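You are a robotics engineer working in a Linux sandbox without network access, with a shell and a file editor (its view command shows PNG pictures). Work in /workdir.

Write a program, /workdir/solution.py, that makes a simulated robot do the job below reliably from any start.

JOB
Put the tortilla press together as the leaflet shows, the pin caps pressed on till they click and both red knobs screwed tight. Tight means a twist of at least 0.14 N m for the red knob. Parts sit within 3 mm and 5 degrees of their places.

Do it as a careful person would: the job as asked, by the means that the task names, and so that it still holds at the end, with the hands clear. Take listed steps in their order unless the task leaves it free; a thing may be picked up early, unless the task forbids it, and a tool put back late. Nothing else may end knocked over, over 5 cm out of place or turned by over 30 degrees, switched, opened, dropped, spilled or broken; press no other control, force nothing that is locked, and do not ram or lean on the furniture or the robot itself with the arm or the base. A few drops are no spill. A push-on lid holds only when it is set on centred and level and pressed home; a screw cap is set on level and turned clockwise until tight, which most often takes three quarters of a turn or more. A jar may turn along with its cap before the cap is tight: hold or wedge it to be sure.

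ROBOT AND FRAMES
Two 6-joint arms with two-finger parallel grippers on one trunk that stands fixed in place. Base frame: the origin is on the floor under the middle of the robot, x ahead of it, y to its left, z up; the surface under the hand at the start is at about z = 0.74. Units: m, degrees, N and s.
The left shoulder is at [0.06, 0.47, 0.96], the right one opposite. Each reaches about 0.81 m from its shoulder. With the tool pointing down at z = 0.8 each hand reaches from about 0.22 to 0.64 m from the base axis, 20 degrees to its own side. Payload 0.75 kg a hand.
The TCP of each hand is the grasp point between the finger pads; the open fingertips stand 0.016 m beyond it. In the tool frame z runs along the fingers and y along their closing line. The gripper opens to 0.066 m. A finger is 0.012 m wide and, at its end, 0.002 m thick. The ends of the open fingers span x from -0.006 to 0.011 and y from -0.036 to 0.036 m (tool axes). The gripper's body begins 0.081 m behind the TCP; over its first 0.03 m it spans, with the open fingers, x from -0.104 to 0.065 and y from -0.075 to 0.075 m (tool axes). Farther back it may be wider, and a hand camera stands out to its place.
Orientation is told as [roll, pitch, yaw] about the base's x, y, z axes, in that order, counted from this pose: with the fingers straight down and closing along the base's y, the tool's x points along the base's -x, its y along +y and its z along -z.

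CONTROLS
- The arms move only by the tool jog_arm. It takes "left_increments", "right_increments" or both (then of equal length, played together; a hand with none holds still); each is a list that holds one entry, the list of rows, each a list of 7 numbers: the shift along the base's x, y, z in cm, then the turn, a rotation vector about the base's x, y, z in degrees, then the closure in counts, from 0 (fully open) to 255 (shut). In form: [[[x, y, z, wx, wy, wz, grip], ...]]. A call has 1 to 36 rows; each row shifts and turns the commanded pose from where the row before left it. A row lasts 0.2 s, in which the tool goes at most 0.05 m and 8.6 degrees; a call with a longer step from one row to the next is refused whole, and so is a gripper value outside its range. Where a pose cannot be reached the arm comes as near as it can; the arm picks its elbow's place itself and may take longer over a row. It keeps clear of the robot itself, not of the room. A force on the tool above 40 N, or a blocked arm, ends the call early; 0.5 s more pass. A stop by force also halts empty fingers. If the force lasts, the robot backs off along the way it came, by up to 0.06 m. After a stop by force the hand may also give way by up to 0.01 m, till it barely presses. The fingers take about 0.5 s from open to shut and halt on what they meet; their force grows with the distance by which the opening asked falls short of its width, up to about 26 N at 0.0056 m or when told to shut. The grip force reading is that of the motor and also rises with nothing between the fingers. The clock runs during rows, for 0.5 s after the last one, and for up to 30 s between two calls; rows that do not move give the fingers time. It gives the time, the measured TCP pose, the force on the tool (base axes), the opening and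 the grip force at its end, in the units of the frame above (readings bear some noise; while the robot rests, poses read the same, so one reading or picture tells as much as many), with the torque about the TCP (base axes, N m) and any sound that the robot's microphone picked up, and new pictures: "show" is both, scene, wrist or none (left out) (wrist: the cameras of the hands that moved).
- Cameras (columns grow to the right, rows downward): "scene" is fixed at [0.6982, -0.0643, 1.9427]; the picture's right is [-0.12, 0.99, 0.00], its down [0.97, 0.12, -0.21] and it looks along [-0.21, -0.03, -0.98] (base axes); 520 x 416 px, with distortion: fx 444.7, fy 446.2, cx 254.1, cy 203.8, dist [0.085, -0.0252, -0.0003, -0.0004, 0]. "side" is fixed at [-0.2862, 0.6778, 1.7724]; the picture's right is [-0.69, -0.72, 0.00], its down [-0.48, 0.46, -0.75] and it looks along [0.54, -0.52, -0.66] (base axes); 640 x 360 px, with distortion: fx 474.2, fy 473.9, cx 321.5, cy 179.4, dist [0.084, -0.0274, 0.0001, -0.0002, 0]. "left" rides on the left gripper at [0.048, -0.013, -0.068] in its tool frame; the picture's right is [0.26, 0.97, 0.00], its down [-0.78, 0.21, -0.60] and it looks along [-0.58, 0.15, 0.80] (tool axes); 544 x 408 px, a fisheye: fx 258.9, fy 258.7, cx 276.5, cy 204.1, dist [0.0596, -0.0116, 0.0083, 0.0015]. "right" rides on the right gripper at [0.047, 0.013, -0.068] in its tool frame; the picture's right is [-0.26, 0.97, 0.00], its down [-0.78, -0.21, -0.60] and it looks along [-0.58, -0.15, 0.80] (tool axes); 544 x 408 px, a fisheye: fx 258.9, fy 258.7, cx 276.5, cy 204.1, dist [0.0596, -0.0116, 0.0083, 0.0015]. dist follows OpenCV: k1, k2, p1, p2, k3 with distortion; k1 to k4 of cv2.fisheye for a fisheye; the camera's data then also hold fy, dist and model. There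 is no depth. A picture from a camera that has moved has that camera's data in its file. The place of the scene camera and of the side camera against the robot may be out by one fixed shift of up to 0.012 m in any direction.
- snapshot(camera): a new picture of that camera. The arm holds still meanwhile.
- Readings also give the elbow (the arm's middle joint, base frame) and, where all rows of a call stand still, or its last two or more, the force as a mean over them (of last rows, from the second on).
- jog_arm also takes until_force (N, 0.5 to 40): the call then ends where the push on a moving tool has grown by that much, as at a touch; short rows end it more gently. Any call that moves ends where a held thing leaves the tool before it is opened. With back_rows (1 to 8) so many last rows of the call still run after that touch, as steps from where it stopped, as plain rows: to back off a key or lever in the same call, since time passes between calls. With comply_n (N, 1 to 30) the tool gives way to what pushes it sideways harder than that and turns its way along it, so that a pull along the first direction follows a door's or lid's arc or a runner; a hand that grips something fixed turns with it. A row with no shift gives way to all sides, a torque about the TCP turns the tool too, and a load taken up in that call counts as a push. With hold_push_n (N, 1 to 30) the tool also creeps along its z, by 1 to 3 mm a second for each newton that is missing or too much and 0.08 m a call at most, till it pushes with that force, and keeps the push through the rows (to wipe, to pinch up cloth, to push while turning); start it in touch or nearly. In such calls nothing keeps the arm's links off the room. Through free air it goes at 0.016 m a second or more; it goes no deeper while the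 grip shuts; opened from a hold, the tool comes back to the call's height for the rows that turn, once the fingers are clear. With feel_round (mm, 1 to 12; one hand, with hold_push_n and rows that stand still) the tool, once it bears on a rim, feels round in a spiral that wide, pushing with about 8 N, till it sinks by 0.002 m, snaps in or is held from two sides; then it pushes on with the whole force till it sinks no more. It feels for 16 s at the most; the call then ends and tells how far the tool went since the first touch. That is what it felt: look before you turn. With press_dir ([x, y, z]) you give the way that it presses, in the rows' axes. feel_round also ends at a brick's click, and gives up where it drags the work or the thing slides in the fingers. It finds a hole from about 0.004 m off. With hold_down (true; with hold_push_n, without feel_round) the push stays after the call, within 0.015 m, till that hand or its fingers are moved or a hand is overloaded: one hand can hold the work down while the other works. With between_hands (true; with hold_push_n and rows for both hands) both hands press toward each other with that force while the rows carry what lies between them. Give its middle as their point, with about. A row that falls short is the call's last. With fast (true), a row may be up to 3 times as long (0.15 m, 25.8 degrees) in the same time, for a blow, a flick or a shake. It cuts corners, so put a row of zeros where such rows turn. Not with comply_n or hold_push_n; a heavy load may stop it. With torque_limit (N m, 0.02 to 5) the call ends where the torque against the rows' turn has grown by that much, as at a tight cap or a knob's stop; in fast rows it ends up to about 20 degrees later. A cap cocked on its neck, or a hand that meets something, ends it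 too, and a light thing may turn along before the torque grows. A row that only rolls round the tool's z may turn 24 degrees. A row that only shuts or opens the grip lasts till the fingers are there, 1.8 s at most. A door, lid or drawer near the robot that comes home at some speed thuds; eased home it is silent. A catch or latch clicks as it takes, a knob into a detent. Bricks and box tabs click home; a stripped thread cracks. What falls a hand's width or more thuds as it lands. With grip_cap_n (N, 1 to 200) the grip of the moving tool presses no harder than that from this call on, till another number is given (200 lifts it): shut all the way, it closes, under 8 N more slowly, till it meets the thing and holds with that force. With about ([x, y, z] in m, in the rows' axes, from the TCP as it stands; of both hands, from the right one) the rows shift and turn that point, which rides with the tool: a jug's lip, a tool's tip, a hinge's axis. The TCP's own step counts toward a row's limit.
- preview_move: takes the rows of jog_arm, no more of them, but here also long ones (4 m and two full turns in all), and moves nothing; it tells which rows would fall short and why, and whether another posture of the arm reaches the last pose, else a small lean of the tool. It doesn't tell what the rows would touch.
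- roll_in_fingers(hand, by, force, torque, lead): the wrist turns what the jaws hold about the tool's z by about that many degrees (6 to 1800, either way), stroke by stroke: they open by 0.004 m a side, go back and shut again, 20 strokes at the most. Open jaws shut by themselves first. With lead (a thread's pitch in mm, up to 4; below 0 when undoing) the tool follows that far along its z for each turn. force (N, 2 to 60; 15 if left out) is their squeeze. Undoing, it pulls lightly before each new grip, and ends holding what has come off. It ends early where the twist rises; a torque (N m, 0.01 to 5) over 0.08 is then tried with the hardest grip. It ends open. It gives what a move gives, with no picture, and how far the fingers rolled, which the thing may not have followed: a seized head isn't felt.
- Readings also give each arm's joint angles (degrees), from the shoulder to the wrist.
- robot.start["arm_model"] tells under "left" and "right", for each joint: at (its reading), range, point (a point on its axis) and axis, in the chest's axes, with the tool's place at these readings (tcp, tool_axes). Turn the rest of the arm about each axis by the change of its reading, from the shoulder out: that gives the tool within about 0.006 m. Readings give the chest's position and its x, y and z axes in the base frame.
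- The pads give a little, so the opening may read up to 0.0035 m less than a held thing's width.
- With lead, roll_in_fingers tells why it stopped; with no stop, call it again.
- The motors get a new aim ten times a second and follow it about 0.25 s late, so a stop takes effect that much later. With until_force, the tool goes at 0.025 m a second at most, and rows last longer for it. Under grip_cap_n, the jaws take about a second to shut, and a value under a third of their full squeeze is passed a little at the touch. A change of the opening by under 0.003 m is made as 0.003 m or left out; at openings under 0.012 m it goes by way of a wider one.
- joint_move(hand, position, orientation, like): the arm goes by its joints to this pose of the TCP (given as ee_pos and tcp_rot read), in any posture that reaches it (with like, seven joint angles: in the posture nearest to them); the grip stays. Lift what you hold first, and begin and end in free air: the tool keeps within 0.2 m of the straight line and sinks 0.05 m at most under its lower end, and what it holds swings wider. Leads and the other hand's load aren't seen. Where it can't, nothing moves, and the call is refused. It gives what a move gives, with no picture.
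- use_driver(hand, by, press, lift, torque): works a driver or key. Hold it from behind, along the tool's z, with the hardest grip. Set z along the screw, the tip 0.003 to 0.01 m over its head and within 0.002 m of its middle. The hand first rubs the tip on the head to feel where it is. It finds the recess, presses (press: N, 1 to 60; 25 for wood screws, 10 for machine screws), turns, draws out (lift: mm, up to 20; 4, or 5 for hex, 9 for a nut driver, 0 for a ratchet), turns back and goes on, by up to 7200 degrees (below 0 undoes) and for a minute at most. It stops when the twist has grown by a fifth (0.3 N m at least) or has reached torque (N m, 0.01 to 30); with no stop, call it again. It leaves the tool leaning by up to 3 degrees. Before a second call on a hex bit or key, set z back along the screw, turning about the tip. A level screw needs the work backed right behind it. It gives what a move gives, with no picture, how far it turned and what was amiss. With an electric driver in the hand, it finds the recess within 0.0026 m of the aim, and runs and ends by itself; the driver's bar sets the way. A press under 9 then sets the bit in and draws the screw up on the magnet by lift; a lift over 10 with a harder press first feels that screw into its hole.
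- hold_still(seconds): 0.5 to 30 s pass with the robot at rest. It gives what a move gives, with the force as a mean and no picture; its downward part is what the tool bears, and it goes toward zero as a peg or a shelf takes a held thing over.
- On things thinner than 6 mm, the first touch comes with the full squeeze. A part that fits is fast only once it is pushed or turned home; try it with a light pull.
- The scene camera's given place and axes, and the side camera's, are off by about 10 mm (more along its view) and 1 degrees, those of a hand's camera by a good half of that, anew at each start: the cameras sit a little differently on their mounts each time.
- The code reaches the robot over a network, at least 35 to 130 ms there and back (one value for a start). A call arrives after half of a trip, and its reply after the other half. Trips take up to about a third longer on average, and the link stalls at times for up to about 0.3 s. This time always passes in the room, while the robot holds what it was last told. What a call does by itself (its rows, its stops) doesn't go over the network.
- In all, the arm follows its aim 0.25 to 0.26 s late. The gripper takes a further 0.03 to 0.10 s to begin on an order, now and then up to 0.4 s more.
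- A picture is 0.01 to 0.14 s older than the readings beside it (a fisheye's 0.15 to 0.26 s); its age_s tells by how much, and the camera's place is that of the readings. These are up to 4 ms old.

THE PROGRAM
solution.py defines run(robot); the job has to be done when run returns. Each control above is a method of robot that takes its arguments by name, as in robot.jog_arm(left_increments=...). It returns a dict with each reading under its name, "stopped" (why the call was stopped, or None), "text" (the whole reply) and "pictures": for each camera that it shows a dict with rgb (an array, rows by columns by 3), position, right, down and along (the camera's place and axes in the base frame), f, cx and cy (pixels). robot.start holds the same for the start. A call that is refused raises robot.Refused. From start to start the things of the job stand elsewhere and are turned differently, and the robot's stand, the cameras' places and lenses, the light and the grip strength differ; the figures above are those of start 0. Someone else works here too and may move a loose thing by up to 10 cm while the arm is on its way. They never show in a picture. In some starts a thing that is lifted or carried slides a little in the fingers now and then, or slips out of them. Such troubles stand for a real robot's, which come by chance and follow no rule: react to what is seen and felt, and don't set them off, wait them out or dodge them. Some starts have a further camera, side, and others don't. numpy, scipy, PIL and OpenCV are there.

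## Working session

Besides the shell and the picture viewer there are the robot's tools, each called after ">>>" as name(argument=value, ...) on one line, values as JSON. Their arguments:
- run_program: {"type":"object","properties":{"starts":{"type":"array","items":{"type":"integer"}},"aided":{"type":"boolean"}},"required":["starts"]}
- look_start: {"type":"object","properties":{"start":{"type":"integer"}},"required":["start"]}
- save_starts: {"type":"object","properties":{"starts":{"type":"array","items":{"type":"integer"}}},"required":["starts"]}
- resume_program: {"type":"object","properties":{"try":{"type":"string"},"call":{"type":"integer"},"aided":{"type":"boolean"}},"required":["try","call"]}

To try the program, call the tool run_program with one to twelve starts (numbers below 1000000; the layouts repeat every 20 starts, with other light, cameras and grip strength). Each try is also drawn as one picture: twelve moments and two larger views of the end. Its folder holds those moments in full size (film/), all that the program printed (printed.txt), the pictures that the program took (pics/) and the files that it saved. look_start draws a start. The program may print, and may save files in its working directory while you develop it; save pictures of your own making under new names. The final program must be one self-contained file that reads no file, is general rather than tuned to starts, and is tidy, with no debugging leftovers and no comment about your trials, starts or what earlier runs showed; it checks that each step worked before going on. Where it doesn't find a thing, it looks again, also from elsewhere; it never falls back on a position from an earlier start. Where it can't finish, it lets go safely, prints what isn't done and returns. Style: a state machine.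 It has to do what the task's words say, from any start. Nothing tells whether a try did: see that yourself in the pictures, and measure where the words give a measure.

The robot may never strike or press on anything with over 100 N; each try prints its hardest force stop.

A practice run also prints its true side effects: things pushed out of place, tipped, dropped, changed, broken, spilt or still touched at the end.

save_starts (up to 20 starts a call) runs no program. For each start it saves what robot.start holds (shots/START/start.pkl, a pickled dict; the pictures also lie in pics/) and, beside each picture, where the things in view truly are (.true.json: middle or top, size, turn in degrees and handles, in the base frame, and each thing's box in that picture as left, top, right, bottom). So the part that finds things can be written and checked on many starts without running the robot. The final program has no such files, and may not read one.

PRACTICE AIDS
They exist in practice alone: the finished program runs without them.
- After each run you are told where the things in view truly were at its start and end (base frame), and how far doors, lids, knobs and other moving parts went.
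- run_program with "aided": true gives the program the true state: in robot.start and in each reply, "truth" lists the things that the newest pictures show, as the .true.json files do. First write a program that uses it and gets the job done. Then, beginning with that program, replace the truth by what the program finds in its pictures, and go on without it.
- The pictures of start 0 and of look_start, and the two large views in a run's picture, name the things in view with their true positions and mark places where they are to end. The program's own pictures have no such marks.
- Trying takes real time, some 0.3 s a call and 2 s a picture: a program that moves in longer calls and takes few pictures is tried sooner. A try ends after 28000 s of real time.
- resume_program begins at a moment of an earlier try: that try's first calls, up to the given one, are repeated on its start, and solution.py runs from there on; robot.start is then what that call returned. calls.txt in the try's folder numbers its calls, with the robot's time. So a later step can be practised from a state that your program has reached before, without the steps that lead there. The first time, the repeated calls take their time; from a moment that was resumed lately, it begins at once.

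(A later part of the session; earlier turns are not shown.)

```bash
cd /workdir && wc -l src/*.py && cat src/i_mount.py
```

```text
   185 src/a_geom.py
   232 src/b_shapes.py
   271 src/c_vision.py
   298 src/d_world.py
    91 src/dev_log.py
   239 src/e_search.py
   354 src/f_motion.py
   343 src/g_plan.py
   238 src/h_skills.py
   411 src/i_mount.py
   326 src/j_job.py
  2988 total
# ---------------------------------------------------------------- mounting the parts

# For each kind: the shift from which it is brought in, how far out it is just clear of its seat, how far out it can be
# left and still stay (all in mm), and the standard deviations (mm, degrees) by which it can move in its seat.
FITS = {
    "short": ((41, 0, 0), 40, 45, (4, 0.3, 0.2), (0.4, 0.5, 1)),
    "tall": ((-41, 0, 0), 40, 45, (4, 0.3, 0.2), (0.4, 0.5, 1)),
    "plate": ((0, 0, 57), 35.5, 6, (3, 3, 0.2), (0.1, 0.1, 1.5)),
    "lever": ((0, 0, 40), 35.5, 6, (3, 3, 0.2), (0.1, 0.1, 1.5)),
    "pin": ((0, -93, 0), 93, 25, (2, 4, 0.4), (0.4, 0.01, 0.6)),
    "cap": ((0, 22, 0), 15.5, 7, (2, 3, 0.4), (0.4, 5, 0.6)),
    "knob": ((0, 0, 20), 13, 8, (0.3, 0.3, 2), (0.3, 0.3, 0.01)),
}
# For each kind: how far from its place it is aimed, and the steps by which the aim is varied (mm).
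AIMS = {
    "short": ((0, 0, 0),), "tall": ((0, 0, 0),), "plate": ((0, 0.4, 0), Y * 0.8), "lever": ((0, 0.4, 0), Y * 0.8),
    "pin": ((0, 0, 0), X, Z), "cap": ((0, 0, 0.7), Z, X), "knob": ((0, 0, 0), X, Y),
}
THREAD_PITCH, THREAD_TURNS = 0.001, 6
TIGHT = 0.25


class Seat:
    """Where a part of some kind belongs: its pose in the host's frame. `lead` is the point of the part that has to
    find its way in, and `needs` are the seats that it is joined to. It is `fast` once its part is pinned or tight."""

    def __init__(self, name, kind, host, place, yaw=0, lead=(0, 0, 0), sides=SIDES, needs=()):
        self.name, self.kind, self.host, self.sides, self.needs = name, kind, host, sides, needs
        self.local, self.lead = frame(np.array(place) / 1000, turn(Z, yaw)), np.array(lead) / 1000
        entry, mouth, stays, *play = FITS[kind]
        self.outward, self.play = unit(np.array(entry)), sigmas(*play)
        self.depth, self.mouth, self.stays = norm(entry) / 1000, mouth / 1000, stays / 1000
        self.part, self.done, self.inspected, self.fast, self.misses = None, False, False, False, 0

    def pose(self, out=0.0, host=None):
        """The part's pose when it is `out` metres from home."""
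        return (self.host.pose() if host is None else host) @ shifted(self.local, self.outward * out)

    def inward(self):
        return -self.host.pose()[:3, :3] @ self.outward

    def offset(self, part, point=np.zeros(3)):
        """How far a point of the part is from its place, in the host's frame."""
        return apply(inv(self.host.pose()) @ part.pose(), point) - apply(self.local, point)

    def out(self, part):
        return self.offset(part) @ self.outward

    def aside(self, part):
        return norm(self.offset(part) - self.out(part) * self.outward)

    def holds(self, part):
        """Whether a part is so far in this seat that it will stay."""
        return (self.kind == part.kind and -0.008 < self.out(part) < self.stays and self.aside(part) < 0.005
                and angle(self.home(part), part.pose()) < 15)

    def astray(self, point):
        """How far a point of the mounted part has slid from its place."""
        return norm(self.offset(self.part, point)[:2])

    def host_risen(self):
        """How far the plate or lever that this seat is on stands above its place here."""
        return self.needs[0].offset(self.host, self.local[:3, 3])[2]

    def home(self, part):
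        """The seated pose that is turned most like the part."""
        poses = self.pose() @ ALIKE[self.kind]
        return poses[np.argmax(np.einsum("nij,ij->n", poses[:, :3, :3], part.pose()[:3, :3]))]

    def aim(self):
        """How far from its place the part is aimed, in the host's frame. A pin or a cap is aimed at what it has to meet,
        as that stands; after each miss a part is aimed a little to another side."""
        bias, *across = (np.array(v) / 1000 for v in AIMS[self.kind])
        tries = [np.zeros(3)] + [side * size for size in (1, -1, 2, -2) for side in across]
        met = np.mean([seat.offset(seat.part, seat.lead)[0] for seat in self.needs]) if self.kind in ("pin", "cap") else 0.0
        return bias + tries[self.misses % len(tries)] + X * np.clip(met, -0.004, 0.004)

    def goal(self, part, out, rise=0.0):
        """The pose to which the part is steered when it is to be `out` metres from home."""
        return shifted(self.home(part), self.host.pose()[:3, :3] @ (self.outward * out + self.aim()) + Z * rise)

    def tool(self, part, out, rise=0.0):
        """The pose of the hand that holds the part there."""
        return self.goal(part, out, rise) @ inv(part.local)

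    def station(self, world, host=None):
        home, entry = (self.pose(out, host) @ ALIKE[self.kind] for out in (0.003, self.depth))
        return Station(world, self.kind, np.stack([home, entry, lifted(entry, 0.025)], 1), sides=self.sides)


class Fitter(Skills):
    """How each kind of part is mounted. Each fit_ method begins with the part in a hand, before its seat or partly
    in it, ends with the hand open and drawn back, and tells whether the part is home."""

    def post_watcher(self, arm, seat):
        """Have the other hand's camera watch the held part's way in. Returns the cameras to use."""
        part, base = arm.held, self.base.pose()
        poses = [seat.goal(part, out) for out in (seat.depth + 0.01, seat.depth / 2, 0.0)]
        tools = [T @ inv(part.local) for T in poses]
        room = [(part.shape, T) for T in poses]
        room += [solid for T in (*tools, backed(tools[-1], 0.05)) for solid in self.world.arm_shapes(arm.side, T)]
        targets = [apply(poses[0], seat.lead), apply(poses[1], seat.lead), apply(poses[0], seat.lead * 0.6)]
        toward = (targets[0] - base[:3, 3]) @ base[:3, 0] * base[:3, 0] + Z * 0.08
        if part.kind == "knob":
            room += [(PALM, seat.tool(part, 0.0) @ frame(R=turn(Z, a))) for a in range(0, 360, 45)]
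            toward = Z * 0.3 - Y * arm.sign
        return SIDES if self.watch(targets, toward, [self.other(arm)], extra=room) else [arm.side]

    def line_up(self, arm, seat, cameras, rise=0.0, tolerance=0.001):
        """Bring the held part to where its way in begins, unless it is in already."""
        part = arm.held
        if seat.part is not part:
            self.align(arm, lambda: seat.goal(part, seat.depth + 0.004, 0.008), cameras, [part, seat.host], 0.003, tries=2)
            if seat.depth > seat.mouth + 0.01:
                self.align(arm, lambda: seat.goal(part, seat.mouth + 0.009), cameras, [part], 0.002, seat.lead, tries=1)
            self.align(arm, lambda: seat.goal(part, seat.mouth, rise), cameras, [part], tolerance, seat.lead, seat.inward())

    def feed(self, arm, seat, cameras, until, forces, step, rise=0.0, free_till=np.inf):
        """Push the held part along its way in till it is `until` from home; where it sticks, push harder, from the
        first of the two forces up to the second. It touches nothing while it is farther out than `free_till`."""
        part, trim, (force, most), stalls = arm.held, np.zeros(3), forces, 0
        while seat.out(part) > until + 0.0007 and force <= most and stalls < 2:
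            out = seat.out(part)
            T = shifted(seat.tool(part, max(out - step, until - 0.0005), rise), seat.host.pose()[:3, :3] @ trim)
            if out - step > free_till:
                arm.line(T, 0.004)
            else:
                arm.push(T, seat.inward() * force, apply(part.local, seat.lead))
                drift = (seat.offset(part, seat.lead) - seat.aim() - Z * rise) * (part.kind == "pin", 0, 1)
                trim = np.clip(trim - 0.6 * drift, -0.0012, 0.0012)
                self.world.loosen(self.base, sigmas((0.7, 0.7, 0), (0, 0, 0.2)))
            self.check_hold(arm)
            self.look(*cameras)
            note("feed %.1f" % force, dev_pose(seat, part), self.base.pose()[:2, 3] * 1000)  #D
            if out - seat.out(part) < 0.35 * min(step, out - until + 0.002):
                force, free_till, stalls = force + 0.5, np.inf, stalls + (seat.out(part) < until + 0.002)

    def set_down(self, arm, seat, out, force):
        """Lower the held part till it is `out` above its seat or sinks no more."""
        part = arm.held
        for extra in (0, 1.5, 3):
            before = seat.out(part)
            arm.push(seat.tool(part, out), -Z * (force + extra))
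            note("down", dev_pose(seat, part))  #D
            if seat.out(part) < out + 0.0008 or extra and before - seat.out(part) < 0.0002:
                break

    def seated_pose(self, seat, part):
        """The held part's pose in the host's frame, as far as the seat leaves it free to differ from home."""
        offset = twist_to(seat.home(part), part.pose()).reshape(2, 3) @ seat.host.pose()[:3, :3]
        return nudged(seat.local, offset.ravel() * (seat.play > sigmas(1, 1.2)))

    def leave(self, arm, seat, force=0.0):
        """Let go of the held part in its seat, still pushing it home with this force."""
        part, seat.part, seat.misses = arm.held, arm.held, 0
        self.release(arm, seat.host, self.seated_pose(seat, part), seat.play * 0.5 + sigmas(0.2, 0), seat.play, seat.inward() * force)
        self.sight(arm, part)
        note("left", part.kind, dev_pose(seat, part))  #D

    def draw_out(self, arm, seat):
        """Draw the held part back out of its seat. Tells whether it came free, rather than taking the base along."""
        while seat.out(arm.held) < seat.depth:
            before, way = seat.out(arm.held), -seat.inward() * 0.015
            arm.line(shifted(arm.pose(), way), 0.005, free=False)
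            self.world.loosen(self.base, np.outer(*[np.r_[way * (1, 1, 0), 0, 0, 0] / 3] * 2) + np.diag(sigmas((1, 1, 0), (0, 0, 1)) ** 2))
            self.look(arm.side, "scene")
            if seat.out(arm.held) < before + 0.004:
                return not seat.holds(arm.held)
        return True

    def touch_down(self, arm, seat):
        """Stand the held upright on the table before its slot: that tells its height better than the pictures do."""
        part, T, heights = arm.held, seat.tool(arm.held, seat.mouth, -0.002), []
        for force in (2.5, 3.5, 4.5):
            arm.push(T, -Z * force)
            heights.append(arm.pose()[2, 3])
            note("touch", force, dev_pose(seat, part))  #D
            if len(heights) > 1 and heights[-2] - heights[-1] < 0.0003:
                break
        self.world.stands_level(part, self.base)
        arm.push(seat.tool(part, seat.mouth, 0.0008), np.zeros(3))

    def fit_upright(self, arm, seat):
        part = arm.held
        self.line_up(arm, seat, [arm.side], rise=0.003)
        if seat.part is not part:
            self.touch_down(arm, seat)
        self.feed(arm, seat, [arm.side], 0.0, (0.8, 2.9), 0.004, 0.0008)
        self.leave(arm, seat, 0.7)
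        return seat.out(part) < 0.0015

    def pass_gate(self, arm, seat, cameras):
        """Lower the held bar's end between the tops of its uprights. If it lands on one, it tips in the fingers."""
        part = arm.held
        for attempt in range(7):
            arm.line(seat.tool(part, seat.mouth - 0.009), 0.004, free=False)
            self.world.loosen(part, self.in_fingers(part, part.local, (0.2, 0.1, 0.2), (0.1, 1.5, 0.1)))
            self.look(*cameras)
            note("gate", dev_pose(seat, part))  #D
            if seat.offset(part, seat.lead)[2] < seat.mouth - 0.005:
                return
            arm.line(seat.tool(part, seat.mouth + 0.002), 0.004, free=False)
            seat.misses += attempt > 0
            self.align(arm, lambda: seat.goal(part, seat.mouth), cameras, [part], 0.0007, seat.lead, Z)
        raise Trouble(f"the {seat.name} doesn't go between its uprights")

    def fit_bar(self, arm, seat):
        """The plate or the lever: lowered between two uprights so that its hole lines up with theirs."""
        part, cameras = arm.held, self.post_watcher(arm, seat)
        self.line_up(arm, seat, cameras, tolerance=0.0007)
        if seat.part is not part:
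            self.pass_gate(arm, seat, cameras)
            arm.line(seat.tool(part, 0.015), 0.004, free=False)
            self.look(*cameras)
            note("lower", dev_pose(seat, part))  #D
        self.align(arm, lambda: seat.goal(part, 0.004), cameras, [part], 0.0009, seat.lead, Z)
        if seat.offset(part, seat.lead)[2] > 0.009 or angle(seat.home(part), part.pose()) > 3:
            raise Trouble(f"the {seat.name} is caught on its way down")
        self.set_down(arm, seat, 0.0, 1.5)
        self.leave(arm, seat)
        self.look(*cameras)
        note("left", part.kind, dev_pose(seat, part))  #D
        return (seat.astray(seat.lead) < 0.0018 and seat.astray(np.zeros(3)) < 0.002
                and seat.offset(part, seat.lead)[2] < 0.0025 and angle(seat.pose(), part.pose()) < 1.5)

    def fit_pin(self, arm, seat):
        pin, cameras = arm.held, self.post_watcher(arm, seat)
        self.line_up(arm, seat, cameras)
        for most in (2, 2, 2.5, 3, 4):
            self.feed(arm, seat, cameras, 0.002, (0.5, most), 0.006, free_till=0.08)
            if seat.out(pin) < 0.008:
                break
            arm.push(seat.tool(pin, seat.out(pin) + 0.006), np.zeros(3))
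            seat.misses += 1
        if seat.out(pin) > seat.stays:
            for joined in seat.needs:
                joined.inspected = False
            raise Trouble(f"the {seat.name} won't go through")
        self.leave(arm, seat, 0.7)
        return seat.out(pin) < 0.008

    def fit_cap(self, arm, seat):
        """The other hand takes the pin by its head, and the hands press toward each other till the cap clicks."""
        cap, helper, (pin_seat,) = arm.held, self.other(arm), seat.needs
        pin = pin_seat.part
        self.grab(helper, pin, *self.planner.hold(pin, [helper.side])[1:])
        self.feed(helper, pin_seat, [helper.side], 0.0008, (0.5, 2), 0.006)
        for _ in range(3):
            self.line_up(arm, seat, SIDES, tolerance=0.0008)
            if self.press_on(arm, helper, seat):
                for joined in (seat, pin_seat, *pin_seat.needs):
                    joined.done = joined.fast = True
                self.leave(arm, seat)
                self.leave(helper, pin_seat)
                return True
            arm.line(seat.tool(cap, seat.depth), 0.005, free=False)
            seat.part, seat.misses = None, seat.misses + 1
            self.world.loosen(cap, cap.play * 0.25)
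        cap.certainty = 0.0
        raise Trouble(f"the {seat.name} won't click on")

    def press_on(self, arm, helper, seat):
        """Press the held cap and the held pin together, harder and harder; a cap that bears on the pin's tip is rubbed
        over it till it slips on. Tells whether the cap is on: if no click was heard, it has to stand a pull."""
        cap, pin, (pin_seat,), along = arm.held, helper.held, seat.needs, self.base.pose()[:3, 0]
        axis, bias = seat.inward(), -0.08 * Z - 0.02 * np.sign(seat.local[0, 3]) * along
        if seat.part is not cap:
            arm.push(seat.tool(cap, 0.009 - pin_seat.out(pin)), axis * 0.3)
        anchor, track = helper.pose(), seat.tool(cap, seat.out(cap))

        def gap():
            return seat.out(cap) + pin_seat.out(pin)

        def press(force, look=False, rub=0.0):
            closed = ((arm.pose() - track) - (helper.pose() - anchor))[:3, 3] @ axis
            self.rig.push({arm: (shifted(track, axis * closed), (bias + axis) * force + rub), helper: (anchor, (bias - axis) * force)})
            if look:
                self.world.loosen(self.base, sigmas((2.5, 2.5, 0), (0, 0, 0.8)))
                self.look(*SIDES)
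            note("press %.1f" % force, dev_pose(seat, cap), dev_pose(pin_seat, pin), self.base.pose()[:2, 3] * 1000, rub)  #D

        def stands_pull():
            press(-4.0)
            held = gap() < 0.003
            press(0.0)
            return held

        if seat.part is cap and stands_pull():
            return True
        self.rig.heard, rubs = "", [side * size for size in (1.2, 2.2) for side in (-Z, Z, along, -along)]
        try:
            for force in (1.5, 3, 4.5, 6, 7.5, 9, 11, 13, 15, 17, 19, 21, 23):
                press(force, force == 7.5)
                while force == 4.5 and gap() > 0.0075 and rubs:
                    press(force, rub=rubs.pop(0))
                if self.rig.heard or force >= 4.5 and gap() > (0.0095 if force < 7.5 else 0.0065):
                    break
        except Trouble:
            force = 0.0
            self.check_hold(arm)
            self.check_hold(helper)
        clicked = bool(self.rig.heard)
        for share in (0.65, 0.3, 0.0):
            press(force * share, not share)
        return gap() < 0.004 and (clicked or stands_pull())

    def fit_knob(self, arm, seat):
        knob, cameras = arm.held, self.post_watcher(arm, seat)
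        fresh = seat.part is not knob
        self.allow_rise(seat.needs[0])
        self.line_up(arm, seat, cameras, tolerance=0.0008)
        if fresh:
            for out in (0.007, 0.004):
                self.set_down(arm, seat, out, 1.0)
            self.look(*cameras)
            note("knob", dev_pose(seat, knob))  #D
            if seat.out(knob) > seat.stays:
                seat.misses += 1
                raise Trouble(f"the {seat.name} doesn't go over its stud")
        self.world.put(knob, seat.host, self.seated_pose(seat, knob), seat.play, seat.play)
        seat.part, arm.held = knob, None
        seat.fast = seat.fast or self.screw(arm, seat, THREAD_TURNS * 360 * fresh)
        if seat.fast:
            self.put_right(arm, seat, cameras)
        self.let_go(arm, 0.044)
        return seat.fast

    def allow_rise(self, bar):
        """The lever's free end may ride up onto the short uprights."""
        if bar.kind == "lever":
            self.world.loosen(bar.part, about(bar.lead, 0, sigmas(0, (0.3, 0.6, 0))))

    def put_right(self, arm, seat, cameras):
        """Screwing shifts the knob's host and the uprights that it is pinned to: lead them back by the knob.
        A lever that has ridden up is rocked down between the short uprights."""
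        bar, inward, across = seat.needs[0], seat.needs[0].needs[0].inward(), self.base.pose()[:3, 1]
        arm.relax()
        arm.grip(0.0, most=8)
        for force in (0.5, 1.5, 2.5, 3.5, 4.5):
            for part in self.world.parts:
                if part.parent is self.base:
                    self.world.loosen(part, part.play * 0.3)
            self.world.loosen(self.base, sigmas((1, 1, 0), (0, 0, 0.3)))
            self.allow_rise(bar)
            self.look(*cameras)
            slid, risen = np.mean([upright.out(upright.part) for upright in bar.needs]), seat.host_risen()
            way = -self.base.pose()[:3, :3] @ bar.offset(bar.part, seat.local[:3, 3]) * (1, 1, risen > 0.0016)
            way += inward * np.clip(slid, 0.0003, 0.0015)
            note("put right %.1f" % force, way * 1000, "slid %.1f risen %.1f" % (slid * 1000, risen * 1000), dev_pose(bar, bar.part), self.base.pose()[:2, 3] * 1000)  #D
            if norm(way) < 0.0011:
                return
            T = shifted(arm.pose(), way)
            for side in (1, -1) if risen > 0.0016 else ():
                arm.push(T, across * side * (1 + 0.3 * force) - Z * (1 + force))
            arm.push(T, unit(way) * force)

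    def over_stud(self, arm, seat):
        """The upright pose of the hand round the knob, with the knob's host where it belongs."""
        T = swung(arm.pose(), arm.pose()[:3, 2], -Z, np.zeros(3))
        return frame(apply(seat.needs[0].pose(), seat.local[:3, 3]) + Z * (seat.out(seat.part) + 0.035), T[:3, :3])

    def stroke(self, arm, seat, opening):
        """The angles of the last joint between which the open hand can turn round the knob."""
        angles, q = np.arange(-155, 156, 5), arm.solve(self.over_stud(arm, seat))
        postures = np.c_[np.tile(q[:5], (len(angles), 1)), np.radians(angles)]
        gaps = Obstacles(self.world, arm.side, [seat.part]).of_arm(postures, opening)
        clear = gaps >= min(0.003, np.percentile(gaps, 35))
        here = np.argmin(np.abs(angles - math.degrees(q[5])) + 1000 * ~clear)
        blocked = np.r_[-1, np.flatnonzero(~clear), len(angles)]
        first, last = angles[blocked[blocked < here].max() + 1], angles[blocked[blocked > here].min() - 1]
        if not clear[here] or last - first < 30:
            raise Trouble(f"there is no room to turn the {seat.name}")
        return first, last

    def screw(self, arm, seat, slack):
        """Turn the knob, stroke by stroke, till it is tight. It should run freely for about `slack` degrees."""
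        knob, opening, turned_by, idle = seat.part, 0.041, 0.0, [0.05] * 3
        first, last = self.stroke(arm, seat, opening)
        note("stroke", first, last)  #D
        while turned_by < (THREAD_TURNS + 3) * 360:
            arm.relax()
            arm.grip(opening)
            arm.roll(arm.solve(self.over_stud(arm, seat)), first, free=True)
            arm.settle(self.over_stud(arm, seat), 0.001, tries=3)
            arm.grip(0.0, most=20)
            if arm.width() < 0.028:
                raise Trouble(f"the {seat.name} isn't between the fingers")
            angle = first
            while angle < last:
                step = min(last - angle, 38 if turned_by < slack - 450 else 11)
                angle, turned_by = angle + step, turned_by + step
                knob.local = shifted(knob.local, -Z * min(THREAD_PITCH * step / 360, max(seat.out(knob), 0)))
                arm.roll(arm.solve(self.over_stud(arm, seat)), angle, -Z * 2)
                idle.append(arm.twist())
                if arm.twist() > np.median(idle) + 0.1 and self.tighten(arm, seat, np.median(idle)):
                    note("tight after", turned_by)  #D
                    return True
            note("stroke done", turned_by, np.round(idle[-6:], 2), (apply(inv(seat.pose()), arm.pose()[:3, 3]) * 1000).round(1))  #D
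        return False

    def tighten(self, arm, seat, idle):
        """Turn on in small steps with the full grip. Tells whether the twist rose far enough."""
        arm.grip(0.0)
        twists = [arm.twist() - idle]
        while max(twists) < TIGHT and len(twists) < (9 if twists[-1] > 0.1 else 3):
            arm.roll(arm.solve(self.over_stud(arm, seat)), math.degrees(arm.posture()[5]) + 3 + 7 * twists[-1], -Z * 2)
            twists.append(arm.twist() - idle)
        note("tighten", np.round(twists, 2), "idle %.2f" % idle)  #D
        return max(twists) > 0.8 * TIGHT
```

```bash
cd /workdir && ls && ls start0/pics && cat judge2.py && head -30 ends035.txt && cat src/j_job.py
```

```text
a7.py
a7b.py
a7c.py
a8.py
a9.py
build.py
crop.py
dev.py
dry.py
e1.py
e2.py
e3.py
e4.py
e5.py
e6.py
e7.py
e70.py
e71.py
ed.py
ends035.txt
ev.sh
ex_base.py
ex_log.py
fk.py
fk2.py
jl.py
judge.py
judge2.py
kin.py
lay.py
layouts.json
mock0.py
mont.py
nt.sh
ov.py
p1.py
p2.py
pics
resume.txt
resume_knob.py
runs
shots
solution.py
src
src_old10
src_old11
src_old12
src_old7
src_old8
src_old9
start0
syn.py
t1.py
t10.py
t11.py
t12.py
t13.py
t14.py
t15.py
t16.py
t17.py
t18.py
t19.py
t2.py
t20.py
t21.py
t22.py
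t23.py
t24.py
t25.py
t26.py
t27.py
t28.py
t29.py
t3.py
t30.py
t31.py
t32.py
t33.py
t34.py
t35.py
t36.py
t37.py
t38.py
t39.py
t4.py
t40.py
t41.py
t42.py
t43.py
t44.py
t45.py
t46.py
t47.py
t48.py
t49.py
t5.py
t50.py
t51.py
t52.py
t53.py
t54.py
t55.py
t56.py
t57.py
t58.py
t59.py
t6.py
t60.py
t61.py
t62.py
t63.py
t64.py
t65.py
t7.py
t8.py
t9.py
tp1.py
tp2.py
tr.sh
v
vis0.py
z1.py
000_left.json
000_left.png
000_right.json
000_right.png
000_scene.json
000_scene.png
000_side.json
000_side.png
import re,sys,numpy as np
np.set_printoptions(precision=1,suppress=True,linewidth=200)
W={'short':[(109.7,26.5,25),(109.7,-26.5,25)],'tall':[(-109.7,26.5,39),(-109.7,-26.5,39)],'plate':[(20,0,39)],'lever':[(16,0,81)],'pin':[(109.7,1,48),(-109.7,1,76)],'cap':[(109.7,47,48),(-109.7,47,76)],'knob':[(136,0,108),(-55.5,-58,52)]}
E={}
for line in sys.stdin:
    m=re.match(r'(\d+)\s+(.*)',line)
    P=[(n.strip(),np.array(eval(p)),float(a)) for n,p,a in re.findall(r'([a-z ]+) (\[.*?\]) (-?[\d.]+)',m[2])]
    b=P[0][1];S=np.mean([p for n,p,a in P if n=='short'],0);T=np.mean([p for n,p,a in P if n=='tall'],0)
    d=(S-T)[:2];d/=np.linalg.norm(d);x=np.r_[d,0];y=np.cross([0,0,1],x)
    for n,p,a in P[1:]:
        l=np.array([(p-b)@x,(p-b)@y,(p-b)[2]])*1000;k=np.argmin([np.linalg.norm(l-w) for w in W[n]]);E.setdefault((n,int(k)),[]).append(l-W[n][k])
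for k,v in sorted(E.items()):v=np.array(v);print(k,'mean',v.mean(0),'sd',v.std(0),'max',np.linalg.norm(v,axis=1).max().round(1))
80 base [0.386,-0.012,0.756] 0; short [0.276,0.015,0.781] 0; tall [0.496,-0.038,0.795] 0; short [0.276,-0.037,0.781] 180; tall [0.497,0.014,0.795] 0; plate [0.366,-0.011,0.795] 179; lever [0.37,-0.011,0.837] 179; pin [0.496,-0.011,0.832] 180; pin [0.276,-0.009,0.804] 180; knob [0.251,-0.009,0.864] 0; knob [0.442,0.046,0.808] 0; cap [0.276,-0.056,0.804] 180; cap [0.496,-0.058,0.832] 180
81 base [0.383,0.0,0.756] -176; short [0.275,-0.034,0.781] 4; tall [0.494,-0.018,0.795] -176; short [0.271,0.018,0.781] -176; tall [0.49,0.035,0.795] -176; plate [0.363,-0.001,0.795] -176; lever [0.366,-0.002,0.837] -176; pin [0.492,0.009,0.832] -176; pin [0.273,-0.006,0.804] -176; knob [0.247,-0.01,0.864] 0; knob [0.433,0.062,0.808] 0; cap [0.277,-0.053,0.804] -176; cap [0.495,-0.038,0.832] -176
82 base [0.379,0.019,0.756] -175; short [0.271,-0.017,0.781] 5; tall [0.491,0.004,0.795] -175; short [0.267,0.035,0.781] 5; tall [0.486,0.056,0.795] 5; plate [0.36,0.018,0.795] -175; lever [0.363,0.017,0.837] -175; pin [0.488,0.031,0.832] -175; pin [0.27,0.011,0.804] -175; knob [0.43,0.082,0.808] 0; knob [0.244,0.006,0.864] 0; cap [0.274,-0.036,0.804] -175; cap [0.492,-0.016,0.832] -175
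83 base [0.395,-0.013,0.756] -175; short [0.287,-0.048,0.781] 5; tall [0.506,-0.03,0.795] -175; short [0.283,0.004,0.781] 5; tall [0.502,0.022,0.795] -175; plate [0.374,-0.014,0.795] -175; lever [0.378,-0.015,0.837] -175; pin [0.503,-0.002,0.832] -175; pin [0.285,-0.02,0.804] -176; knob [0.259,-0.025,0.864] 0; knob [0.444,0.051,0.808] 0; cap [0.288,-0.067,0.804] -176; cap [0.507,-0.049,0.832] -175
85 base [0.386,0.019,0.756] -180; short [0.276,0.045,0.781] 0; tall [0.497,0.046,0.795] 0; short [0.276,-0.007,0.781] 0; tall [0.497,-0.006,0.795] -180; plate [0.366,0.02,0.795] 180; lever [0.371,0.019,0.837] -179; pin [0.496,0.022,0.832] -180; pin [0.276,0.02,0.804] -180; knob [0.442,0.078,0.808] 0; knob [0.251,0.018,0.864] 0; cap [0.497,-0.025,0.832] -180; cap [0.276,-0.027,0.804] -180
87 base [0.392,-0.001,0.756] -172; short [0.279,0.01,0.781] 8; tall [0.497,0.04,0.795] -172; short [0.287,-0.042,0.781] -172; tall [0.504,-0.012,0.795] 8; plate [0.372,-0.002,0.795] -172; lever [0.376,-0.004,0.837] -172; pin [0.5,0.015,0.832] -172; pin [0.283,-0.014,0.804] -172; knob [0.257,-0.02,0.864] 0; knob [0.438,0.065,0.808] 0; cap [0.289,-0.061,0.804] -172; cap [0.506,-0.032,0.832] -172
91 base [0.365,0.0,0.756] -1; short [0.256,0.029,0.781] -1; tall [0.475,0.023,0.795] 178; short [0.255,-0.023,0.781] -2; tall [0.474,-0.029,0.795] -2; plate [0.346,0.002,0.795] 178; lever [0.348,0.001,0.837] 178; pin [0.256,0.005,0.804] 178; pin [0.474,-0.002,0.832] 178; knob [0.228,0.006,0.864] 0; knob [0.423,0.057,0.808] 0; cap [0.255,-0.042,0.804] 178; cap [0.472,-0.049,0.832] 178
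94 base [0.394,0.022,0.756] 0; short [0.285,0.049,0.781] -1; tall [0.504,-0.005,0.795] -1; short [0.284,-0.003,0.781] 0; tall [0.505,0.047,0.795] 0; plate [0.374,0.022,0.795] 179; lever [0.378,0.021,0.837] 179; pin [0.504,0.022,0.832] 179; pin [0.284,0.024,0.804] 179; knob [0.259,0.022,0.864] 0; knob [0.45,0.079,0.808] 0; cap [0.504,-0.025,0.832] 179; cap [0.284,-0.023,0.803] 179
96 base [0.38,0.018,0.756] -176; short [0.272,-0.016,0.781] -176; tall [0.492,0.001,0.795] 4; short [0.269,0.036,0.781] -176; tall [0.488,0.053,0.795] -176; plate [0.361,0.018,0.795] -176; lever [0.364,0.017,0.837] -176; pin [0.49,0.029,0.832] -176; pin [0.27,0.012,0.804] -176; knob [0.245,0.008,0.864] 0; knob [0.431,0.081,0.808] 0; cap [0.274,-0.035,0.804] -176; cap [0.493,-0.018,0.832] -176
98 base [0.376,-0.011,0.756] 0; short [0.266,-0.037,0.781] -180; tall [0.486,-0.038,0.795] -1; short [0.266,0.015,0.781] 180; tall [0.486,0.014,0.795] 180; plate [0.355,-0.01,0.795] 180; lever [0.36,-0.012,0.837] 179; pin [0.486,-0.011,0.832] -180; pin [0.266,-0.01,0.804] -180; knob [0.43,0.048,0.808] 0; knob [0.24,-0.011,0.864] 0; cap [0.266,-0.057,0.804] -180; cap [0.486,-0.058,0.832] -180
# ---------------------------------------------------------------- the job

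WORK_X, WORK_Y = 0.383, 0.0
ELBOW_ROOM = Shape([(block((-185, -125, 0), (185, 125, 200)), OTHER)])
MOST_ATTEMPTS, MOST_SETBACKS = 18, 40


def leaflet_steps(world):
    """The seats in the leaflet's order. In the base's frame the short uprights are at +x and the front is at -y."""
    (base,), (plate,), (lever,) = (world.of_kind(kind) for kind in ("base", "plate", "lever"))
    short, tall = ([Seat(f"{kind} upright", kind, base, (x, y, 0), lead=(0, 0, 15)) for y in (-SLOT_Y, SLOT_Y)]
                   for kind, x in (("short", SLOT_X), ("tall", -SLOT_X)))
    steps, knobs = short + tall, []
    for part, uprights, place, hole, stud in ((plate, short, (0, 0, 32), (110, 0, 32), PLATE_STUD),
                                              (lever, tall, (16, 0, 78), (-126, 0, 14), LEVER_STUD)):
        bar = Seat(part.kind, part.kind, base, place, lead=hole, needs=uprights)
        x, z = uprights[0].local[0, 3] * 1000, place[2] + hole[2]
        pin = Seat(f"{part.kind}'s pin", "pin", base, (x, -42.5, z), 90, (93, 0, 0), ["left"], [bar, *uprights])
        steps += [bar, pin, Seat(f"{part.kind}'s cap", "cap", base, (x, 47, z), 90, (-9, 0, 0), ["right"], [pin])]
        knobs.append(Seat(f"{part.kind}'s knob", "knob", part, stud, needs=[bar]))
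    return steps + knobs


class Job(Fitter):
    """The state machine. Each state is a method that returns the next state."""

    def __init__(self, robot):
        super().__init__(robot)
        self.seats = leaflet_steps(self.world)
        self.work, self.base_ready = flat(WORK_X, WORK_Y, 180), False
        self.seat = self.move = self.arm = None
        self.furthest = self.attempts = self.setbacks = self.final_checks = 0
        self.surveyed_at, self.unfound = -1, []

    def run(self, state="survey"):
        while state != "end":
            dev_checkpoint(self, state)  #D
            try:
                state = getattr(self, state)()
            except Exception as trouble:
                print(f"Setback: {trouble}.")
                dev_trouble()  #D
                self.setbacks, self.attempts = self.setbacks + 1, self.attempts + 1
                self.planner.whim = 2.0
                exhausted = self.setbacks > MOST_SETBACKS or self.attempts > MOST_ATTEMPTS + 3
                state = "end" if state == "give_up" else "give_up" if exhausted else "recover"
        undone = [seat.name for seat in self.seats if not seat.done]
        print("Not done: " + ", ".join(undone) + "." if undone else "The press is put together.")

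    def survey(self):
        """Calibrate the arms and cameras on the base, and find all parts."""
        world, leaflet = self.world, self.world.parts[0]
        self.rig.unfold()
        pictures = self.rig.shoot("scene")
        world.doubt_calibration()
        for part in world.parts:
            part.known &= part.parent is not None or part is self.base and self.base_ready
        finder = Finder(world, pictures)
        for part, area in ((self.base, (0.2, 0.75, -0.35, 0.3)), (leaflet, TABLE_AREA)):
            T = part.pose() if part.known else finder.candidate(part.kind, area)[0]
            if T is not None:
                world.put(part, None, T, sigmas((20, 20, 0.3), (0.1, 0.1, 4)))
        finder = Finder(world, pictures + self.sweep(min(self.setbacks, 1)))
        if not self.base.known:
            finder.find(["base"])
        finder.calibrate(self.base)
        leaflet.known = False
        finder.renew()
        finder.find_all(fallen=self.setbacks > 0)
        return "take_stock"

    def take_stock(self):
        """With the hands out of the way, see whether everything is still there, and choose what to do next."""
        self.park()
        if not self.rig.in_step or any(np.abs(arm.trim).max() > 0.035 for arm in self.arms.values()):
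            self.rig.unfold()
        self.look("scene")
        self.forget_missing()
        progress = self.base_ready + sum(seat.done for seat in self.seats)
        if progress > self.furthest:
            self.furthest, self.attempts, self.planner.whim = progress, 0, 0.2
        self.attempts += 1
        self.seat = seat = next((seat for seat in self.seats if not seat.done), None)
        if self.attempts > MOST_ATTEMPTS:
            return "give_up"
        if self.attempts >= MOST_ATTEMPTS * 2 // 3 and self.surveyed_at < self.furthest:
            self.surveyed_at = self.furthest
            return "survey"
        if seat is None:
            return "check"
        if any(part not in self.unfound or part.kind in ("base", seat.kind) for part in self.missing()):
            return "search"
        if not self.base_ready:
            return "place_base"
        if seat.part:
            return "regrip"
        if not all(joined.inspected for joined in seat.needs if joined.kind in ("short", "tall", "plate", "lever")):
            return "inspect"
        return "plan"

    def missing(self):
        return [part for part in self.world.parts if not part.known]

    def forget_missing(self):
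        """Parts that the pictures keep speaking against count as lost."""
        fast = [seat.part for seat in self.seats if seat.fast]
        for part in [p for p in self.world.parts if p.known and p not in fast and p.doubt >= (6 if p.parent else 2)]:
            part.known, part.parent = False, None
            for seat in self.seats:
                if seat.part is part:
                    seat.part, seat.done = None, False
        if not self.base.known and not any(seat.part for seat in self.seats):
            self.base_ready = False

    def search(self):
        note("missing", [p.kind for p in self.missing()])  #D
        before = self.base.pose()
        Finder(self.world, self.rig.shoot("scene") + self.sweep(1.0)).find_all(fallen=True)
        self.unfound = self.missing()
        if self.base.pose()[:3, 0] @ before[:3, 0] < 0:
            self.base.local = self.base.local @ frame(R=turn(Z, 180))
        for seat, part in itertools.product(self.seats, self.planner.loose_parts()):
            if part.kind == seat.kind == "cap" and part.parent is None and norm(seat.offset(part)) < 0.01:
                part.local = frame(part.pose()[:3, 3], seat.pose()[:3, :3])
            if part.parent is None and self.base_ready and not seat.part and seat.holds(part):
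                seat.part = part
                self.world.put(part, seat.host, self.seated_pose(seat, part), seat.play, seat.play)
        return "take_stock"

    def place_base(self):
        """Bring the base to where both hands reach all round it, one end toward the robot."""
        if self.base.pose()[0, 0] > 0:
            self.base.local = self.base.local @ frame(R=turn(Z, 180))
        T = self.base.pose()
        note("base at", T[:2, 3], heading(T[:3, 0]))  #D
        if abs(T[0, 3] - WORK_X) < 0.012 and abs(T[1, 3] - WORK_Y) < 0.025 and abs(wrap(heading(T[:3, 0]), 180)) < 8:
            self.work, self.planner.reserved, self.base_ready = T, [(ELBOW_ROOM, T)], True
            return "plan"
        goals = [(flat(WORK_X + x, WORK_Y + y, yaw), 60 * abs(y)) for x in (-0.002, 0.004) for y in (-0.015, 0, 0.015) for yaw in (0, 180)]
        halfway = [(nudged(T, twist_to(T, goal) * 0.55), fee) for goal, fee in goals if angle(T, goal) < 100]
        drag = self.planner.drag(self.base, goals) or self.planner.drag(self.base, halfway)
        if not drag:
            raise Trouble("there is no way to bring the base within reach of both hands")
        return self.start_drag(drag)

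    def start_drag(self, drag):
        note("drag %.1f" % drag.cost, drag.part.kind, drag.side, drag.grasp.point, drag.poses[-1][:2, 3], [p.kind for p in drag.blockers])  #D
        self.planner.reserved = [(ELBOW_ROOM, self.work)] + [(drag.part.shape, T) for T in drag.poses]
        self.move = drag
        return self.set_aside(drag.blockers) if drag.blockers else "drag"

    def station_for(self, part):
        """Where a part has to go in the end."""
        seat = next(s for s in self.seats if s.kind == part.kind and s.part is None)
        host = self.work if seat.host is self.base else self.work @ seat.needs[0].local
        return seat.station(self.world, host)

    def set_aside(self, parts, depth=0):
        return self.start_moving([(part, self.station_for(part), self.seat) for part in parts], True, depth)

    def start_moving(self, options, aside=False, depth=0):
        """Of these (part, station, seat), choose how one part gets nearer to its station, or just out of the way:
        by a carry, else by a drag, else by first moving what is next to it."""
        carries = [(self.planner.carry(part, station, aside=aside), seat) for part, station, seat in options]
        if any(carry for carry, _ in carries):
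            self.move, self.seat = min((c for c in carries if c[0]), key=lambda c: c[0].cost)
            return "take"
        for part, station, _ in options * (depth < 2):
            drag = self.planner.haul(part, station) if part.kind in DRAG_GRASPS else None
            if drag and not (drag.blockers and aside):
                return self.start_drag(drag)
            near = [p for p in self.planner.loose_parts() if p is not part and self.planner.gap(p, part.pose()[None], part.shape) < 0.05]
            culprits = [p for p in near if self.planner.carry(part, station, [p], aside)]
            if culprits or near and self.planner.carry(part, station, near, aside):
                return self.set_aside(culprits or near, depth + 1)
        part = options[self.attempts % len(options)][0]
        for other in self.world.parts:
            if other.known and other.parent is None and self.planner.gap(other, part.pose()[None], part.shape) < 0.03:
                self.world.loosen(other, other.play)
        arm = self.watch([apply(part.pose(), part.shape.bound[:3])], Z)
        self.look(arm.side if arm else "scene")
        raise Trouble(f"no hand can get the {part.kind}")

    def plan(self):
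        """Choose the next move toward filling the next seat, or its twin."""
        loose, options = self.planner.loose_parts(), []
        self.planner.reserved = [(ELBOW_ROOM, self.base.pose())]
        for part in loose:
            if part.kind == self.seat.kind and part.shape in LEVERS[1:]:
                return self.start_moving([(part, self.planner.tipping(part), self.seat)])
        for seat in [seat for seat in self.seats if seat.part is None and seat.name == self.seat.name]:
            way = np.array([seat.pose(out) for out in np.linspace(0, seat.depth + 0.02, 4)])
            blockers = [p for p in loose if self.planner.gap(p, way, SHAPES[seat.kind]) < 0.02]
            own = [(part, seat.station(self.world).check([part]), seat) for part in loose if part.kind == seat.kind]
            if all(station.mounting().min() >= NEVER for _, station, _ in own):
                near = sorted(loose, key=lambda p: norm((p.pose() - way[-1])[:2, 3]))[:4]
                blockers += [p for k, p in enumerate(near) if seat.station(self.world).check(near[:k + 1]).mounting().min() < NEVER][:1]
            if blockers:
                return self.set_aside(blockers)
            options += own
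        return self.start_moving(options)

    def drag(self):
        self.slide(self.move)
        return "take_stock"

    def take(self):
        carry, self.arm = self.move, self.arms[self.move.side]
        if carry.part.kind == "cap" and carry.part.certainty < 0.3:
            return "peer"
        self.pick_up(self.arm, carry.part, carry.grasp, carry.taken)
        if not carry.mounts:
            self.put_down(self.arm, carry.way)
        elif carry.part.shape in LEVERS[1:]:
            self.tip_over(self.arm, carry.way)
        else:
            self.bring(self.arm, carry.way[-1])
            return "fit"
        return "take_stock"

    def peer(self):
        """Only a cap's end faces tell which is the open one: look at them."""
        cap = self.move.part
        for side in (1, -1, 1):
            arm = self.watch([cap.pose()[:3, 3]], cap.pose()[:3, 0] * side + Z * 0.6, distance=0.13)
            self.look(arm.side if arm else "scene")
            note("peer", cap.certainty)  #D
            if cap.certainty >= 0.3:
                break
        cap.certainty = max(cap.certainty, 0.3)
        return "take_stock"

    def regrip(self):
        """Take hold again of a part that isn't quite home."""
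        side, grasp, taken = self.planner.hold(self.seat.part, self.seat.sides)
        self.arm = self.arms[side]
        self.grab(self.arm, self.seat.part, grasp, taken)
        return "fit"

    def fit(self):
        fit = {"short": self.fit_upright, "tall": self.fit_upright, "plate": self.fit_bar, "lever": self.fit_bar,
               "pin": self.fit_pin, "cap": self.fit_cap, "knob": self.fit_knob}[self.seat.kind]
        self.seat.done = fit(self.arm, self.seat)
        self.seat.inspected = self.seat.done and self.seat.kind in ("plate", "lever")
        return "take_stock"

    def examine(self, seats, target):
        """Look closely at mounted parts with both hands' cameras."""
        for seat in seats:
            self.world.loosen(seat.part, seat.play * 0.6)
        arms = [arm for arm in self.arms.values() if self.watch([target], Z * 1.2 + Y * arm.sign, [arm])]
        for _ in range(2):
            self.look(*[arm.side for arm in arms] or ["scene"])
        for seat in seats:  #D
            note("examined", seat.name, dev_pose(seat, seat.part))  #D

    def inspect(self):
        """Nothing holds the parts in their seats before they are pinned: see that they haven't shifted."""
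        seats = [seat for seat in self.seat.needs if not seat.inspected]
        self.examine(seats, np.mean([apply(seat.pose(), seat.lead) for seat in seats], 0) + Z * 0.02)
        for seat in seats:
            seat.done = seat.inspected = seat.astray(seat.lead) < (0.002 if seat.needs else 0.0017)
        return "take_stock"

    def check(self):
        """Measure the finished press. A hinged group that has shifted is put right by its knob."""
        self.final_checks += 1
        for knob in self.seats[-2:]:
            bar = knob.needs[0]
            group = [bar, *bar.needs] + [seat for seat in self.seats if seat.name.startswith(bar.name + "'s")]
            self.examine(group, apply(bar.pose(), bar.lead * 0.8))
            self.park()
            worst = max(knob.host_risen(), *(seat.astray(seat.part.shape.bound[:3]) for seat in (bar, *bar.needs)))
            knob.done = worst < (0.002 if self.final_checks < 3 else 0.003)
        return "take_stock" if self.final_checks < 4 and not all(seat.done for seat in self.seats) else "end"

    def recover(self):
        """Free the hands: what they hold stays in its seat if it is far enough in, and is put down if not."""
        for arm in self.arms.values():
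            part = arm.held
            if part and arm.width() < arm.least_width:
                arm.held, part.known, part.parent = None, False, None
            elif part:
                self.free_hand(arm, next((seat for seat in self.seats if seat.part is part), self.seat))
                continue
            if Obstacles(self.world, arm.side).of_arm(arm.posture()[None], arm.width())[0] < 0.02:
                self.let_go(arm, arm.width() + 0.012)
        for seat in self.seats:
            if seat.part and seat.part.parent is not seat.host:
                seat.part, seat.done = None, False
        return "take_stock"

    def free_hand(self, arm, seat):
        part = arm.held
        T = part.pose()
        if seat.holds(part) or part.kind == "pin" and seat.part is part and seat.out(part) < seat.stays:
            return self.leave(arm, seat)
        if part.kind == "plate" and T[2, 3] < TABLE + 0.015:
            return self.stand(arm, flat(T[0, 3], T[1, 3], heading(T[:3, 0])))
        if seat.kind == part.kind and seat.out(part) < seat.depth and seat.aside(part) < 0.01:
            if not self.draw_out(arm, seat):
                return self.leave(arm, seat)
        if seat.part is part:
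            seat.part, seat.done = None, False
        if not self.other(arm).held:
            self.other(arm).park()
        return self.put_down(arm, self.planner.way_down(arm))

    def give_up(self):
        """Let go of whatever is still held, as low as it can be brought, and draw the hands back."""
        for arm in self.arms.values():
            if arm.held:
                drop = apply(arm.held.pose(), arm.held.shape.points)[:, 2].min() - TABLE
                below = Obstacles(self.world, arm.side, other_arm=False)
                steps = np.array([arm.solve(lifted(arm.pose(), -d)) for d in np.linspace(0, drop, 30)])
                clear = np.cumprod(below.of_arm(steps, arm.width(), arm.load()) > 0.001).astype(bool)
                arm.follow(steps[clear] if clear.any() else steps[:1])
                arm.held.known, arm.held = False, None
                self.let_go(arm, FULL_OPENING)
        self.park()
        return "end"


def run(robot):
    return dev_run(robot)  #D
    Job(robot).run()
```

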